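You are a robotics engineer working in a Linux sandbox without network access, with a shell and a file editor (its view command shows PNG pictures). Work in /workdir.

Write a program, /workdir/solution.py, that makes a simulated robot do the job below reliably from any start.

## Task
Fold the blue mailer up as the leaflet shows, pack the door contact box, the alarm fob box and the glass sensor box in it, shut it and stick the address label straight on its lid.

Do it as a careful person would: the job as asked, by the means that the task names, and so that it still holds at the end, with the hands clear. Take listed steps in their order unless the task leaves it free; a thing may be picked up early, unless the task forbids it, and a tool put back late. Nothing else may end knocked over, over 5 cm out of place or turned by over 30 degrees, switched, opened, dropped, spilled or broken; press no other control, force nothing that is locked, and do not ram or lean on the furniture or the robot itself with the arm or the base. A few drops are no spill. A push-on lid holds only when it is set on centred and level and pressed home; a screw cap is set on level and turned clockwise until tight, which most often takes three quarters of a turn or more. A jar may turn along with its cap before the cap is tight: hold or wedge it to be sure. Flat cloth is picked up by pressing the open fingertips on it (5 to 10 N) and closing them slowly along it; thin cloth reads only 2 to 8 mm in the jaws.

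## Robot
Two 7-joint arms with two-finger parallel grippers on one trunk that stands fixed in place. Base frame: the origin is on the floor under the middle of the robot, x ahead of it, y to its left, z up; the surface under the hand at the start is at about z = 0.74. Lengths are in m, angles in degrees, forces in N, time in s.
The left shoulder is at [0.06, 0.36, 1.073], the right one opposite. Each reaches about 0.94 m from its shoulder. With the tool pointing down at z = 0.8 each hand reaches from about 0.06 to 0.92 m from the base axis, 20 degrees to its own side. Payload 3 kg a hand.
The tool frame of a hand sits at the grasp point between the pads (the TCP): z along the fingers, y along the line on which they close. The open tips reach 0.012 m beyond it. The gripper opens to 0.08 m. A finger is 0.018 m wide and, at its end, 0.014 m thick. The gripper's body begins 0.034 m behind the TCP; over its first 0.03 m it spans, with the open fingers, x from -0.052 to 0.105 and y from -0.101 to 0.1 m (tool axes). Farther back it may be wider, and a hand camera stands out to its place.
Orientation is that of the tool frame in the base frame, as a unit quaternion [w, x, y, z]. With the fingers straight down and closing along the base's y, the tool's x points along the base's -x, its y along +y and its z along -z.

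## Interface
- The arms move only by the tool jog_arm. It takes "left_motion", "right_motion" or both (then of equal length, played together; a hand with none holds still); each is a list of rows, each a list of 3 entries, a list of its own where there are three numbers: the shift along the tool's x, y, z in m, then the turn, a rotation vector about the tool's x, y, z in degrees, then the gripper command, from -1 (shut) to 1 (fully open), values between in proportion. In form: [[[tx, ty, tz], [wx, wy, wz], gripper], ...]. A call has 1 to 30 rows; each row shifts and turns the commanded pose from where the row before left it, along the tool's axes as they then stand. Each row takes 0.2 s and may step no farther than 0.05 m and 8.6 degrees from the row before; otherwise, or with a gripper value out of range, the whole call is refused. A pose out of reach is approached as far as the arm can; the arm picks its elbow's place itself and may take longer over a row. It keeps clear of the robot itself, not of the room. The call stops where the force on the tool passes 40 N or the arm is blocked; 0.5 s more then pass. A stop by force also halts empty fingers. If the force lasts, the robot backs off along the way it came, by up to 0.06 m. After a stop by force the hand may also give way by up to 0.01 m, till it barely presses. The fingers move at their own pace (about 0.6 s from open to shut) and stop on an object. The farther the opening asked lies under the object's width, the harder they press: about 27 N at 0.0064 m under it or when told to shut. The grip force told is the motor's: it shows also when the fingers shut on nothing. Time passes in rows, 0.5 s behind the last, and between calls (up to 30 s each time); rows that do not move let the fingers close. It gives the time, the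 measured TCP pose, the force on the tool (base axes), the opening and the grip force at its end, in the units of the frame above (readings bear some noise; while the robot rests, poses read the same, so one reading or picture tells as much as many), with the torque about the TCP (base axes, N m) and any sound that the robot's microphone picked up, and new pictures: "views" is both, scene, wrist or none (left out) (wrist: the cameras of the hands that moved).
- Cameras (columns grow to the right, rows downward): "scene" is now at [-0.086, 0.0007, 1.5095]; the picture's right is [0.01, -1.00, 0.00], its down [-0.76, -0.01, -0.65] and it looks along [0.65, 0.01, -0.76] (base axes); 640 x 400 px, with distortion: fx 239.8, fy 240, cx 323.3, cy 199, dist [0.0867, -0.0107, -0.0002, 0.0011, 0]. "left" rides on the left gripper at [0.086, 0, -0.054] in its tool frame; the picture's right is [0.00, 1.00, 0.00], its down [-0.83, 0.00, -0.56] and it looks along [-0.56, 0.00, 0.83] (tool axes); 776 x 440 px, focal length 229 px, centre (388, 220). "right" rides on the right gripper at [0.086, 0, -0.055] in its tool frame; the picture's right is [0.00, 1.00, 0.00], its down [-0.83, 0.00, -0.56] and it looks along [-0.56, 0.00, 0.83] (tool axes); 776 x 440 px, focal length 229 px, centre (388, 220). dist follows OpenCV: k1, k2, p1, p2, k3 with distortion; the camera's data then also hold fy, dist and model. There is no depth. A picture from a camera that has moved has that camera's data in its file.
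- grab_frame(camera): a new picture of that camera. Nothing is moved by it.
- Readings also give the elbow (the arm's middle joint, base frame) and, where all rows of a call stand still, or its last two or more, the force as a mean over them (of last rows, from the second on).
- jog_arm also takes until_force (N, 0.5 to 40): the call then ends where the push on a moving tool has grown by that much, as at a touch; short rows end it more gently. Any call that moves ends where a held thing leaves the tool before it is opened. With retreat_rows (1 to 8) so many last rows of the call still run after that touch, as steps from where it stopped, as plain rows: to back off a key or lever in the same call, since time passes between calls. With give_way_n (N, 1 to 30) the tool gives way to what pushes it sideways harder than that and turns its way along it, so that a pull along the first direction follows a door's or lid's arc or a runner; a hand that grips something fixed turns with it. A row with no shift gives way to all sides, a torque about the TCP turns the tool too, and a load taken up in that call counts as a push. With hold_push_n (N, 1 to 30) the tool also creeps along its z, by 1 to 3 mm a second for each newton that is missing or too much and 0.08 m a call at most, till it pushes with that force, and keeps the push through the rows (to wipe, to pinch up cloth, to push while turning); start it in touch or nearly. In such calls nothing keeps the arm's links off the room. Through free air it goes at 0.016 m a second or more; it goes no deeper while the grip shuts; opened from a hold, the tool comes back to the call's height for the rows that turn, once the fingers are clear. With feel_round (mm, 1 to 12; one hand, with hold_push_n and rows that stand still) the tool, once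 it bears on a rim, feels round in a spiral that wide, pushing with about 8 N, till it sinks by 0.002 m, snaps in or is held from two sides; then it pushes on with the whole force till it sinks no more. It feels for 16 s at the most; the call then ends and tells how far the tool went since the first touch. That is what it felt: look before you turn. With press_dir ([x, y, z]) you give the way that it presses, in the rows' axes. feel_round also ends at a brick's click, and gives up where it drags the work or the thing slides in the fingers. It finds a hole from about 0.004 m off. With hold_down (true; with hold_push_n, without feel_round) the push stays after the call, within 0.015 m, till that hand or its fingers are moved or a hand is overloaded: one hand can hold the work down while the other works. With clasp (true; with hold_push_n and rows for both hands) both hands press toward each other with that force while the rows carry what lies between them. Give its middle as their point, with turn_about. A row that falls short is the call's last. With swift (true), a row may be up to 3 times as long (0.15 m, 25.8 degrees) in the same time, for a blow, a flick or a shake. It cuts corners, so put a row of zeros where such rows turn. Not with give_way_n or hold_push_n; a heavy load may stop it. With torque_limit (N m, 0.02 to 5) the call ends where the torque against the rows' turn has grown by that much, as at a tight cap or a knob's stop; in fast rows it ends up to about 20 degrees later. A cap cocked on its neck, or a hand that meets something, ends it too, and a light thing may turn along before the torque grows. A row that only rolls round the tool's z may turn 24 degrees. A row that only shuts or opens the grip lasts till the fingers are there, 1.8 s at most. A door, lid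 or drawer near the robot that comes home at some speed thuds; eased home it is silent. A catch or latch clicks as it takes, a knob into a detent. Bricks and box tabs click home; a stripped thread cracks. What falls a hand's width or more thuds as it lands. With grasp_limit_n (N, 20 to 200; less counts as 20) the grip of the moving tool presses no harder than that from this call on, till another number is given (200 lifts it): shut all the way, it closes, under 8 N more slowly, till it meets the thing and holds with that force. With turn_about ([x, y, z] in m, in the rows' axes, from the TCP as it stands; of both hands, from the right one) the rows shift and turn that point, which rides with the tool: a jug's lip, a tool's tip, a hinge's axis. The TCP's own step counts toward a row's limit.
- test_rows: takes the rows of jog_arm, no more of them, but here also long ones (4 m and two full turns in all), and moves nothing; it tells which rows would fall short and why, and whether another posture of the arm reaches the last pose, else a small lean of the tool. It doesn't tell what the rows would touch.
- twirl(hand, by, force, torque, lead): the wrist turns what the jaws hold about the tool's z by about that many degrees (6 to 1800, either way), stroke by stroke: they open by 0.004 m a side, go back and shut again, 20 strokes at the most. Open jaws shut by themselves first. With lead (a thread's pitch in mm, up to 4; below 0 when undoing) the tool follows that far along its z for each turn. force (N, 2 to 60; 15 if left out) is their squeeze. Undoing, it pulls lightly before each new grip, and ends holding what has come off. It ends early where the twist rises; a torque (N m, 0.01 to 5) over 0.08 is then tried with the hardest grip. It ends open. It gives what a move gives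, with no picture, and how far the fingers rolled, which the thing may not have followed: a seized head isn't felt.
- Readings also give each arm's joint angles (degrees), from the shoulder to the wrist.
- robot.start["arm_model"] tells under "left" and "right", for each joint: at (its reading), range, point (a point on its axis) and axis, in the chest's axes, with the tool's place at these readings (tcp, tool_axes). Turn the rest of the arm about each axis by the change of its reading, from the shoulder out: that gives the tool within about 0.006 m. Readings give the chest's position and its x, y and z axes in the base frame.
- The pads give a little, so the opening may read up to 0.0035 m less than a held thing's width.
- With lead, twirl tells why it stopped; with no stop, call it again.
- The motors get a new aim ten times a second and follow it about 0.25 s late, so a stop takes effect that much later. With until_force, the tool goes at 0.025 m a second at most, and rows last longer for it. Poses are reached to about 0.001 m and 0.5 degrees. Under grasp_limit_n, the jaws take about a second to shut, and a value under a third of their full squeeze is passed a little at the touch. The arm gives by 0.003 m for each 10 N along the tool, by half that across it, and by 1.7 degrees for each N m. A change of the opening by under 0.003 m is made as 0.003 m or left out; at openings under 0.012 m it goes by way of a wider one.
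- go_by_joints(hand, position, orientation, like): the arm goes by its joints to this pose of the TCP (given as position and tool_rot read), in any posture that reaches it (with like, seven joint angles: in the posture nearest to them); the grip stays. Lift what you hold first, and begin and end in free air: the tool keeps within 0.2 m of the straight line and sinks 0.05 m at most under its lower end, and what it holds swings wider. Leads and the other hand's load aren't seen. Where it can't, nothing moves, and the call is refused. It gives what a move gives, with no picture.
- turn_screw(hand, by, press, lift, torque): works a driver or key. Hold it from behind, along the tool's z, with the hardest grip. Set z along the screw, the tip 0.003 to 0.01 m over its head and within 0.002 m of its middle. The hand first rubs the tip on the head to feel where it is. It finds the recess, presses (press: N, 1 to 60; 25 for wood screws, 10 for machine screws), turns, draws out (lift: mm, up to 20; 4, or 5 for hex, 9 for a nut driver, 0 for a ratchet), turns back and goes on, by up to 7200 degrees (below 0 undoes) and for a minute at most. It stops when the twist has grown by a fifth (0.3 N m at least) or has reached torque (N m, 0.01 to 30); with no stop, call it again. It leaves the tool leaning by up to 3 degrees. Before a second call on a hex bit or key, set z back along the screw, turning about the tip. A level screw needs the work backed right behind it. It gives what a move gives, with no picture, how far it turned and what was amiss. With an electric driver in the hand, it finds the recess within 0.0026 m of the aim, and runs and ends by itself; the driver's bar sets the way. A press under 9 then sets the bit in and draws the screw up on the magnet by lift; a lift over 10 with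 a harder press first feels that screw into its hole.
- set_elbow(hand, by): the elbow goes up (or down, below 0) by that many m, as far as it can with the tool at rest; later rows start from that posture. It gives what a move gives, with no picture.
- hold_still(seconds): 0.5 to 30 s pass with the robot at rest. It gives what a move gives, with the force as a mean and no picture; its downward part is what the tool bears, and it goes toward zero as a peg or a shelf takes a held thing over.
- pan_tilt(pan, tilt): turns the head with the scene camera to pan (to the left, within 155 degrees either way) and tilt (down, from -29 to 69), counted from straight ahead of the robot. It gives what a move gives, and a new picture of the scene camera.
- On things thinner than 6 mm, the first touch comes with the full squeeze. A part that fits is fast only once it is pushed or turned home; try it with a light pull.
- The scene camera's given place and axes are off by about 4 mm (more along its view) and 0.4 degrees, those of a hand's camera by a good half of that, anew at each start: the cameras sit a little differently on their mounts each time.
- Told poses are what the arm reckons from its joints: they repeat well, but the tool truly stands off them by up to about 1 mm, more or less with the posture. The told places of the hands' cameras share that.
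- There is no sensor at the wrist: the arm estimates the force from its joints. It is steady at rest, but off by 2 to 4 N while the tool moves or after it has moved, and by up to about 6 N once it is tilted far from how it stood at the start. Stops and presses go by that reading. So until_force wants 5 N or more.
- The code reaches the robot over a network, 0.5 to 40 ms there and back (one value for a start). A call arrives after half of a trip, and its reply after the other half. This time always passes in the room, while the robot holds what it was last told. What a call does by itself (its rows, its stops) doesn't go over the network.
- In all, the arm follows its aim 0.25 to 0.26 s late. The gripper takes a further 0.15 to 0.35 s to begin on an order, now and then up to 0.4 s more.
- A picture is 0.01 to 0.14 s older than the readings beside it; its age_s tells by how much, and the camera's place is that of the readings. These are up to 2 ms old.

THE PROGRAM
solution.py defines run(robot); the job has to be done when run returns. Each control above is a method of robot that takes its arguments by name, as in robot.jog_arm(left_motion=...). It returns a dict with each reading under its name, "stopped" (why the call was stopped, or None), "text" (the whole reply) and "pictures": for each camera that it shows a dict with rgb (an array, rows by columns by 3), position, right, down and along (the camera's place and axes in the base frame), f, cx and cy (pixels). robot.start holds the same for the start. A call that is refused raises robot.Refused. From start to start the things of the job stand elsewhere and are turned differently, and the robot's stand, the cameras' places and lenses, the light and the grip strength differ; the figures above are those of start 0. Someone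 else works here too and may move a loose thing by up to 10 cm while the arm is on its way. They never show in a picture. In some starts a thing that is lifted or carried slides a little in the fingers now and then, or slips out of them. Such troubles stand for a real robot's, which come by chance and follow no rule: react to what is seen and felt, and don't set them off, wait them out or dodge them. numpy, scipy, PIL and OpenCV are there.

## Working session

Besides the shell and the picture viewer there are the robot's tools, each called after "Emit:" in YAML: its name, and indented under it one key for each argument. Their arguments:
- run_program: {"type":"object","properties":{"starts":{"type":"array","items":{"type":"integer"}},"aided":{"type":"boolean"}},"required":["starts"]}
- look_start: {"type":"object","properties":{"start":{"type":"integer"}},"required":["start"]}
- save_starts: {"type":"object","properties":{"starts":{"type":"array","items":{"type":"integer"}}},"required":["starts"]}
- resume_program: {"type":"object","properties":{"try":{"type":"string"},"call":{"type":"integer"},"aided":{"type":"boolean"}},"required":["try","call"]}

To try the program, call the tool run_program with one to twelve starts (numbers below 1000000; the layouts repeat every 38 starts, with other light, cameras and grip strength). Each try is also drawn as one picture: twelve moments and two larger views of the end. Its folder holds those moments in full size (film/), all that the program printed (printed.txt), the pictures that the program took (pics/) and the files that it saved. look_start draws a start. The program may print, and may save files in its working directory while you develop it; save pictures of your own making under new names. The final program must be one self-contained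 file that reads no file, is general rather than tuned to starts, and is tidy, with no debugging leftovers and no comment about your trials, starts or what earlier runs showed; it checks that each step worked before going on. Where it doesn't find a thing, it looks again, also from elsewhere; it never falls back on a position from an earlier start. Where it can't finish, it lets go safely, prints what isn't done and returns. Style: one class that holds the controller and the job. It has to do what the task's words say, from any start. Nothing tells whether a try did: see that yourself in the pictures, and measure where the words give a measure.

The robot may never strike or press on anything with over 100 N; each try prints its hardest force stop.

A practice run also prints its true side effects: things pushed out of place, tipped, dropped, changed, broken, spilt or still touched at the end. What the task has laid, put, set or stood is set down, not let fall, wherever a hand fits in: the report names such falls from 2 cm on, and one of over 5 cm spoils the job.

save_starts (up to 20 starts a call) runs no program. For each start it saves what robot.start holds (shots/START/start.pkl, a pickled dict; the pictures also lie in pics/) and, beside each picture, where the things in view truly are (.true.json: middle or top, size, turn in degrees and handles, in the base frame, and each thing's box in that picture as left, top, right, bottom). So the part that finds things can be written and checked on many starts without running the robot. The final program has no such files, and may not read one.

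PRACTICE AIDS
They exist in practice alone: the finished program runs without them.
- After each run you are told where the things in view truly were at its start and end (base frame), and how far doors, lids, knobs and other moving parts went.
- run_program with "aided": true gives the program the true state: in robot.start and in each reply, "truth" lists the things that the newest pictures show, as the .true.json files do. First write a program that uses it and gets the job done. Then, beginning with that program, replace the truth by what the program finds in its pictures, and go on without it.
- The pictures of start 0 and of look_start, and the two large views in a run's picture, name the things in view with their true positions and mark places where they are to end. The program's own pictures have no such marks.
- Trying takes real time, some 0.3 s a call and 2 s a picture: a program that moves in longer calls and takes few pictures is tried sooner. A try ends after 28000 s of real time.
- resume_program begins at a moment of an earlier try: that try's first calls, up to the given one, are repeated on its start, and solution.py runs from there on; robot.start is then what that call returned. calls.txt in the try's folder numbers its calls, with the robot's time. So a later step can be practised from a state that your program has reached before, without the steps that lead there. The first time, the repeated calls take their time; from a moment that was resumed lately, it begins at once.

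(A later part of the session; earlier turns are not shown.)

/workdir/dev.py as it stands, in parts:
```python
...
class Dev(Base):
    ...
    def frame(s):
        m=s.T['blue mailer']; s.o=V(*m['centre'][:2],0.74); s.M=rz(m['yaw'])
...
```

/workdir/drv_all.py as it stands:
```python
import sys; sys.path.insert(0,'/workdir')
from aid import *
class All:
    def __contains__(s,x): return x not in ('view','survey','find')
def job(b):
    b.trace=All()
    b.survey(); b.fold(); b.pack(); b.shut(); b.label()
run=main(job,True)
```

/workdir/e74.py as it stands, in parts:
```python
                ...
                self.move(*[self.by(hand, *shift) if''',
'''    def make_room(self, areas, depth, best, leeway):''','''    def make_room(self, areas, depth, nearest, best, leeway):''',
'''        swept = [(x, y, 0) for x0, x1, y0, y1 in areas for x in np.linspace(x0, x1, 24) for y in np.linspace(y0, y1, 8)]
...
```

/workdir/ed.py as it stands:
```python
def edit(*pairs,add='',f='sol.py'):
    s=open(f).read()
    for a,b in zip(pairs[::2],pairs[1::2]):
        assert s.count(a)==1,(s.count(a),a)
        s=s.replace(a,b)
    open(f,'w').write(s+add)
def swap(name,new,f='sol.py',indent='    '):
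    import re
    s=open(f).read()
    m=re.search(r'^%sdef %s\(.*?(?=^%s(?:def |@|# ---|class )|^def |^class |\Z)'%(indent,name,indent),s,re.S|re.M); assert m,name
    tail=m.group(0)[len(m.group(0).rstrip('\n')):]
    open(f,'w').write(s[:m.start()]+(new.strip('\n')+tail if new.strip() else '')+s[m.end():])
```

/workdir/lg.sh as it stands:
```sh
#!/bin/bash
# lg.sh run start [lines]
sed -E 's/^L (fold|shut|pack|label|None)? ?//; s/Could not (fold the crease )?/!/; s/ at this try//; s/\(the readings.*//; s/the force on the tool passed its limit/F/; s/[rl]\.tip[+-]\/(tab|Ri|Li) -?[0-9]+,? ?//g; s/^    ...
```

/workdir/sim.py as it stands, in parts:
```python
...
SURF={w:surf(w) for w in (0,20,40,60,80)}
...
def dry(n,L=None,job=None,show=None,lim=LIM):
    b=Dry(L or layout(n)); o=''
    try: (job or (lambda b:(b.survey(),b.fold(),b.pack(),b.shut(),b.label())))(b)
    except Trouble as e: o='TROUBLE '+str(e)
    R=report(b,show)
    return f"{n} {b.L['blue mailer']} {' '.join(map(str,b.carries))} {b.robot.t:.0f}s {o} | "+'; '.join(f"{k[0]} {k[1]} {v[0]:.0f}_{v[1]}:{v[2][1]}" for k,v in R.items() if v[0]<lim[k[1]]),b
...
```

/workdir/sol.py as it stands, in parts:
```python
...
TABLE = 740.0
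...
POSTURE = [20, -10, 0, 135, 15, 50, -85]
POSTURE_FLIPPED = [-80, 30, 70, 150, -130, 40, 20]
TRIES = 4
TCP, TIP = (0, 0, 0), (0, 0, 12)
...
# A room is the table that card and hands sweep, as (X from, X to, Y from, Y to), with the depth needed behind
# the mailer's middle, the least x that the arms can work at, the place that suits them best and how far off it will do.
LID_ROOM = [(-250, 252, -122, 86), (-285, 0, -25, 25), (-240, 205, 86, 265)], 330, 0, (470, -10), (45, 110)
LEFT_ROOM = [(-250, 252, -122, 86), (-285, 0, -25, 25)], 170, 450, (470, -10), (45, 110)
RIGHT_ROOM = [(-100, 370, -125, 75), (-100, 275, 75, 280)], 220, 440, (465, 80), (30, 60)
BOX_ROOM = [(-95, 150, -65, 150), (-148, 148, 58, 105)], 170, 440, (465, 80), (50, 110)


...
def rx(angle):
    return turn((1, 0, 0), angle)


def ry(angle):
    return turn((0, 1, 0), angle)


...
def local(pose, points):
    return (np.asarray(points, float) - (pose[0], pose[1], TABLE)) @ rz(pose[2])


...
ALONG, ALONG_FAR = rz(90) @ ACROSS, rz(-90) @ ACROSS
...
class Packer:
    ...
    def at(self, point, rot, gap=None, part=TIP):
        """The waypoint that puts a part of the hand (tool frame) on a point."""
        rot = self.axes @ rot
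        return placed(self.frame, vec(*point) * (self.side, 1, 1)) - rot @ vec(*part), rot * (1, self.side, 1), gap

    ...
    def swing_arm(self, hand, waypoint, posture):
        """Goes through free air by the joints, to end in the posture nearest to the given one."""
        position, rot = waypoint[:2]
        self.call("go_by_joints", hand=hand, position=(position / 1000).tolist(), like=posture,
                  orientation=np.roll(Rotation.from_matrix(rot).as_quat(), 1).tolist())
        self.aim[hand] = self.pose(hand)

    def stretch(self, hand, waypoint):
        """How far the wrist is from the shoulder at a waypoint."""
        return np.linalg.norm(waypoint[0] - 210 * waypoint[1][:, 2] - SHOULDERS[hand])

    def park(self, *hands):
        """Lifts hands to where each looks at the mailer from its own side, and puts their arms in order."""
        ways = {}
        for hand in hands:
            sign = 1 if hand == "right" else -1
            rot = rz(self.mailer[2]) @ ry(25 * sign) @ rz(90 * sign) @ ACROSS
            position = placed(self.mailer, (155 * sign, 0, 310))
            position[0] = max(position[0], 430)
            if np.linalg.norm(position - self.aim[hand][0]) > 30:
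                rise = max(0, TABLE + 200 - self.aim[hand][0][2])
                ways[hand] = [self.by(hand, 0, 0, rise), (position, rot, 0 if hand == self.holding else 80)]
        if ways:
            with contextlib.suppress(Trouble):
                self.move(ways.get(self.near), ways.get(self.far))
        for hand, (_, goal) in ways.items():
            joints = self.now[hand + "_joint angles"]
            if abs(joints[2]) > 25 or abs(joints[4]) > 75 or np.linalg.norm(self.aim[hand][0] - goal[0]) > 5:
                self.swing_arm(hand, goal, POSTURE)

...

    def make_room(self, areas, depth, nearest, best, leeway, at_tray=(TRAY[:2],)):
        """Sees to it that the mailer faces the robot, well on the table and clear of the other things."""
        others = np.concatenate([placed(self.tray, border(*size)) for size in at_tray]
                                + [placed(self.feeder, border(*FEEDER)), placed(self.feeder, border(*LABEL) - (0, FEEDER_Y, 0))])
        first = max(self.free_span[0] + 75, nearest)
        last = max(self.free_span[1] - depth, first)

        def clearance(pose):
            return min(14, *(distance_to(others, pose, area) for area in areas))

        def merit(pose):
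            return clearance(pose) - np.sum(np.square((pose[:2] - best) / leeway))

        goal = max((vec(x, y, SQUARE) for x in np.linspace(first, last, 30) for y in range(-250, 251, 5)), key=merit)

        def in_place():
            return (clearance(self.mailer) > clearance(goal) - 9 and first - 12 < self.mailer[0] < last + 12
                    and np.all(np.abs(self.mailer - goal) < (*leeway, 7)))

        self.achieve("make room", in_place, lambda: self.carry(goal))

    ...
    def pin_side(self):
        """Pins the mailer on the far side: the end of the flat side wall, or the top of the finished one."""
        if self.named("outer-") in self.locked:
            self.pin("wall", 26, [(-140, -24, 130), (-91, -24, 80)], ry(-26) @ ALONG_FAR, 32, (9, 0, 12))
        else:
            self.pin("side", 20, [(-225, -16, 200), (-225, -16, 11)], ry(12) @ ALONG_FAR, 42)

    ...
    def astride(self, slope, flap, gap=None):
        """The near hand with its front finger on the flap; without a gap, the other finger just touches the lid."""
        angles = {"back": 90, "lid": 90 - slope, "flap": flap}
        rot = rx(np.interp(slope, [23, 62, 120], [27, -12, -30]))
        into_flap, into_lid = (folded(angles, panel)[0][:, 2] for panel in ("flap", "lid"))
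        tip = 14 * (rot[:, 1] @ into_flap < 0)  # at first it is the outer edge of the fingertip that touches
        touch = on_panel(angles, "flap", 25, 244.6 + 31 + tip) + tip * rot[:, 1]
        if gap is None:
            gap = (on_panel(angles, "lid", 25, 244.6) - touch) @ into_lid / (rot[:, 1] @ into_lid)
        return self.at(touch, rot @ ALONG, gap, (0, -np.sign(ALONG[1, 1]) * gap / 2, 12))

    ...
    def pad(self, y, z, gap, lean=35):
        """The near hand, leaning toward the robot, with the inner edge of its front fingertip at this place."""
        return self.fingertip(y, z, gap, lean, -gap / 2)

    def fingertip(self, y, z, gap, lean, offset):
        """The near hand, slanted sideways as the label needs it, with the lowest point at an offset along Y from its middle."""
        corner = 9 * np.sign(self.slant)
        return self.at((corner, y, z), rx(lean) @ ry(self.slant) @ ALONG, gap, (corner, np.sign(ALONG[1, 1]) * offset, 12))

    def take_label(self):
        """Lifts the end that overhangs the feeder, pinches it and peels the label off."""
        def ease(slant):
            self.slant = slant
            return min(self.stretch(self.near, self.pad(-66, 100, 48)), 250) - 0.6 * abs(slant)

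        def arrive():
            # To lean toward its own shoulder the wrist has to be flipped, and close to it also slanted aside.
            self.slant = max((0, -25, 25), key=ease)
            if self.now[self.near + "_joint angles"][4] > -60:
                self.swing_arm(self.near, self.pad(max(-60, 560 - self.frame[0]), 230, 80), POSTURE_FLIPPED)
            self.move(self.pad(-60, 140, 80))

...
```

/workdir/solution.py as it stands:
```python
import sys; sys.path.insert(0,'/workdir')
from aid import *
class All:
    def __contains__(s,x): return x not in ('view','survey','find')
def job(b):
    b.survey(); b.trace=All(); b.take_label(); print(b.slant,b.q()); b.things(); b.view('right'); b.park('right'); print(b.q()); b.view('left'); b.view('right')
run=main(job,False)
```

```bash
cd /workdir; cat > e3.py <<'EOF'
from ed import *
swap('fingertip','''    def fingertip(self, y, z, gap, lean, offset):
        """The near hand at its slant, camera side up, with the lowest point of the fingertips at an offset along Y."""
        rot = rx(lean) @ ry(self.slant) @ (ALONG_FAR if self.slant > 0 else ALONG)
        corner = 9 * np.sign(self.slant)
        return self.at((corner, y, z), rot, gap, (-abs(corner), np.sign(rot[1, 1]) * offset, 12))
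''')
edit('''            return min(self.stretch(self.near, self.pad(-66, 100, 48)), 250) - 0.6 * abs(slant)
''','''            return min(self.stretch(self.near, self.pad(-66, 100, 48)), 215)
''')
edit('''            # To lean toward its own shoulder the wrist has to be flipped, and close to it also slanted aside.
            self.slant = max((0, -25, 25), key=ease)
            if self.now[self.near + "_joint angles"][4] > -60:
                self.swing_arm(self.near, self.pad(max(-60, 560 - self.frame[0]), 230, 80), POSTURE_FLIPPED)
''','''            self.slant = max(LABEL_POSTURES, key=ease)
            if self.aim[self.near][0][2] > TABLE + 280:
                self.swing_arm(self.near, self.pad(max(-60, 560 - self.frame[0]), 230, 80), LABEL_POSTURES[self.slant])
''')
edit('''POSTURE_FLIPPED = [-80, 30, 70, 150, -130, 40, 20]
''','''# To lean toward its own shoulder a hand needs a twisted wrist, and close to it also a slant to the side: slant: posture
LABEL_POSTURES = {0: [-80, 30, 70, 150, -130, 40, 20], -25: [-80, 30, 70, 150, -130, 40, 20], 38: [0, -5, -20, 150, 70, 55, -25]}
''')
edit('''                self.swing_arm(hand, goal, POSTURE)''','''                with contextlib.suppress(Trouble):
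                    self.swing_arm(hand, goal, POSTURE)''')
edit('[(-225, -16, 200), (-225, -16, 11)], ry(12) @ ALONG_FAR, 42)','[(-225, -13, 200), (-225, -13, 11)], ry(12) @ ALONG_FAR, 50)')
edit('''# the mailer's middle, the least x that the arms can work at, the place that suits them best and how far off it will do.
LID_ROOM = [(-250, 252, -122, 86), (-285, 0, -25, 25), (-240, 205, 86, 265)], 330, 0, (470, -10), (45, 110)
LEFT_ROOM = [(-250, 252, -122, 86), (-285, 0, -25, 25)], 170, 450, (470, -10), (45, 110)
RIGHT_ROOM = [(-100, 370, -125, 75), (-100, 275, 75, 280)], 220, 440, (465, 80), (30, 60)
BOX_ROOM = [(-95, 150, -65, 150), (-148, 148, 58, 105)], 170, 440, (465, 80), (50, 110)
''','''# the mailer's middle, the place that suits the arms best and how far off it will do.
LEFT_ROOM = [(-250, 254, -120, 90), (-275, 0, -25, 25)], 170, (470, -10), (45, 110)
LID_ROOM = LEFT_ROOM[0] + [(-240, 205, 90, 265)], 330, (470, -10), (45, 110)
RIGHT_ROOM = [(-100, 370, -125, 75), (-100, 275, 75, 280)], 170, (465, 80), (30, 60)
BOX_ROOM = [(-95, 150, -65, 150), (-148, 148, 58, 105)], 170, (465, 80), (50, 110)
NEAREST = 442  # nearer to the robot than this x, the wrists have too little room for the ears
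''')
edit('''areas, depth, nearest, best''','''areas, depth, best''')
edit('''        first = max(self.free_span[0] + 75, nearest)
''','''        first = max(self.free_span[0] + 75, min(NEAREST, self.free_span[1] - depth))
''')
edit('first - 12 < self.mailer[0] < last + 12','first - 7 < self.mailer[0] < last + 12')
EOF
python3 e3.py; python3 sim.py | sed -E 's/raise_front[+-] arms [12]_[0-9:]+;? ?//; s/fold_ear[bf]\+ arms [12][0-9]_[0-9:]+;? ?//g; s/[a-z_]+[+-] v[lr] -[0-9]+_:[0-9]+;? ?//g' | cut -c1-230
```

```text
0 [537 -74 -111] [461 -55] [467 80] [467 30] 944s | fold_earb- tray -9_l:944; 
1 [513 -159 -61] [459 -120] [463 30] [463 -60] [463 30] 965s | fold_earb- tray -9_l:943; 
2 [543  88 -109] [468 65] [461 175] 938s | 
3 [533 107 -105] [466 20] [458 100] 930s | 
4 [461 -162 -104] [446 -75] [465 75] [465 -5] [465 75] 975s | fold_earb- tray 4_l:943; 
5 [527 -77 -98] [466 -70] [466 70] [482 40] 943s | fold_earb- tray -10_l:943; 
6 [577 50 -96] [468 45] [465 115] 933s | 
7 [492 -126 -100] [470 -75] [462 80] [462 15] [462 80] 972s | look- ml -135_@5:552; bend_flap- ml -150_@5:1149
8 [431  38 -111] [413 20] [469 30] [465 145] 958s | 
9 [524 -81 -115] [473 -85] [467 80] [467 -5] [467 80] 976s | 
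10 [490 -38 -74] [468 -35] [462 80] 924s | look- ml -135_@5:552; fold_earb- tray 5_l:944; bend_flap- ml -150_@5:1149
11 [558 -83 -122] [507 -45] [507 80] [507 60] 949s | 
12 [468 -73 -90] [448 -40] [465 80] [465 40] [465 80] 968s | stick_label+ mr -121_@5:552
13 [466 -38 -96] [451 -35] [465 80] 923s | fold_earb- tray -3_l:943; 
14 [558 -49 -60] [469 -50] [469 80] [469 35] 946s | 
15 [478  40 -108] [462 10] [467 125] 930s | 
16 [478 41 -84] [463 40] [461 145] 927s | 
17 [597 -140 -111] [469 -100] [461 40] [451 -10] 948s | 
18 [581 91 -79] [521  5] [521 110] 933s | 
19 [506 -48 -77] [469 -10] [464 80] [464 60] [464 80] 971s | 
20 [535  30 -110] [442 35] [466 170] [466 80] [466 170] 966s | raise_back- feeder 11_r:567; fold_earb- feeder 11_r:562; fold_earb- tray -17_l:943; fold_earf- feeder 11_r:562; uprightf- feeder 11_r:562; uprightb- feeder 11_r:562; r
21 [370 -11 -80] [356 -5] [470 15] [465 130] 963s | fold_wing+ far -46_r:1123; fold_wing- far -50_l:1123; bend_flap- far -28_l:1145; tuck- far -68_l:1174
22 [437 -11 -77] [423 -10] [471 -10] [466 95] 970s | stick_label+ arms 15_11:1267
23 [476 -42 -86] [460 -25] [467 85] [467 25] [467 85] 966s | fold_earb- tray 1_l:943; 
24 [391  45 -113] [371 50] [519 70] [464 185] [464 80] [464 185] 1009s | fold_wing+ far -29_r:1123; fold_wing- far -34_l:1123; tuck- far -51_l:1174
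25 [558 -27 -138] [470 -120] [468 45] [494 -5] 942s | fold_earb- tray 6_l:943; 
26 [452  10 -133] [394 -10] [469 -20] [465 80] [465 50] 989s | fold_earb- tray -5_l:943; tuck- far -30_l:1174
27 [484 -84 -67] [452 -90] [467 80] [467 -5] [467 80] 977s | 
28 [503 -16 -70] [471 -15] [463 80] 924s | fold_earb- tray 2_l:943; 
29 [574 39 -93] [515 -10] [515 85] 922s | 
30 [519 -74 -72] [469 -55] [465 80] [465  5] [465 80] 969s | fold_earb- tray -1_l:943; 
31 [441 -110 -74] [426 -125] [482 -100] [467 50] [477 20] 979s | 
32 [492 -68 -70] [470 -45] [462 80] [462 45] 943s | 
33 [545 42 -57] [470 20] [464 90] 937s | look+ mr -214_@7:552; raise_front+ mr -46_@5:854; 
34 [561  46 -103] [469 -10] [463 80] 929s | 
35 [556 -55 -72] [469 -85] [469 80] [469 35] 950s | 
36 [499 -23 -72] [466 -10] [463 105] [463 65] [463 105] 972s | fold_earb- tray 2_l:943; 
37 [575 -14 -118] [471 10] [460 115] 929s | 
```

```bash
cd /workdir; cat > t1.py <<'EOF'
from sim import *
_,b=dry(20)
P=[]
for tag,side,m,H,moved,ang in b.robot.rec:
    if tag[0]=='fold_earb' and side<0 and 'left' in moved:
        (p,R),w,q,e=H['left']; pts=local(m,p*1000+SURF[int(round(w/20))*20]@R.T); P.append(pts)
P=np.concatenate(P)
for z in (14,20,27,35):
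    Q=P[(P[:,2]<z)&(P[:,0]<-200)]
    print(z,len(Q),*( (Q.min(0),Q.max(0)) if len(Q) else ()))
EOF
python3 t1.py
```

```text
14 0
20 34 [-263.   -3.   17.] [-255.   86.   20.]
27 89 [-280.  -11.   17.] [-252.   86.   27.]
35 138 [-287.  -27.   17.] [-244.   86.   35.]
```

```bash
cd /workdir; cat > e4.py <<'EOF'
from ed import *
edit('LEFT_ROOM = [(-250, 254, -120, 90), (-275, 0, -25, 25)],','LEFT_ROOM = [(-272, 254, -120, 90)],')
EOF
python3 e4.py; python3 sim.py 0 5 20 | cut -c1-250; cp drv_all.py solution.py; ./lg.sh 077 1059 2000 | grep -v '^[a-z_]*:' | cut -c1-150 | tail -22; ls runs/077_start1059/pics | grep png | tail -4
```

```text
0 [537 -74 -111] [445 -80] [467 80] [467 30] 946s | raise_front- arms 1_34:852; fold_earb+ arms 15_53:946; fold_earf+ arms 25_53:944
5 [527 -77 -98] [461 -90] [466 70] [482 40] 943s | raise_front- arms 2_34:852; fold_earb+ arms 15_53:946; fold_earf+ arms 25_53:944
20 [535  30 -110] [442 25] [466 170] [466 80] [466 170] 968s | raise_front+ arms 1_43:852; carry+ feeder 1_r:587; raise_back- feeder 1_r:567; fold_earb- feeder 1_r:562; fold_earb- tray -7_l:944; fold_earf- feeder 1_r:562; uprightf- feeder 1_r:562; up
at c353 [] M[1.1 1.5 -0.4] l[-0.4 -6.4 110.3] f[1 -1 1] w0
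   ~  l[2,11,-12,141,5,28,-113] r[38,-11,-6,139,30,43,-78]
c358 0.83 e[1.6 1.7 -0.3]
A glass c362 [536 440 -189] e[-0.4 1.5 -0.1]
put c368 0.98 e[-0.6 1.5 -0.6]
c375 0.79 e[2.7 1.7 -0.2]
c392 0.93 e[1.2 1.5 0.4] L-20/-22 Rw97/89
c409 0.67 e[2.2 1.2 0.7] L-19/-22 Lw55/89
!wing-: stopped in row 4 (right hand): F at 40 N 
at c413 [] M[2.2 1.1 -0.3] l[149.5 -1 299] f[2 1 1] w78
   ~ r.body/L -2, r.tip+/F -0 l[24,-23,-16,148,24,52,-95] r[41,26,6,123,-3,31,-41]
c418 0.81 e[0.7 1.4 -0.6] L-20/-22 Lw93/89
c433 0.90 e[3.3 0.9 0.5] L-27/-30 T58/55 Lw95/89
c454 0.69 e[2.5 0.9 0.4] L89/91 T90/89 Lw95/89
A addre c459 [619 -263 -103] e[-0.3 0.5 0.7]
stick_label c466 0.94 e[3.1 -1 -1.1] Lw95/89
c484 0.70 e[2.6 0.5 -0.1] Lw95/89
c504 0.68 e[2.4 1.6 -0.1] L97/92 T90/88 Lw95/89
c506 0.66 e[1.7 1.4 -0.2] L98/92 Lw95/89
TROUBLE the label does not lie straight on the lid [106, 7, 1197]
at c506 [] M[1.7 1.4 -0.2] r[150.4 -1.1 299.2] f[0 1 0] w79 l[-149.2 -1.1 298.9] f[-1 0 0] w80
   ~  l[29,-23,-21,147,22,52,-94] r[30,-11,1,138,32,44,-80]
561_left.png
562_right.png
564_left.png
565_right.png
```

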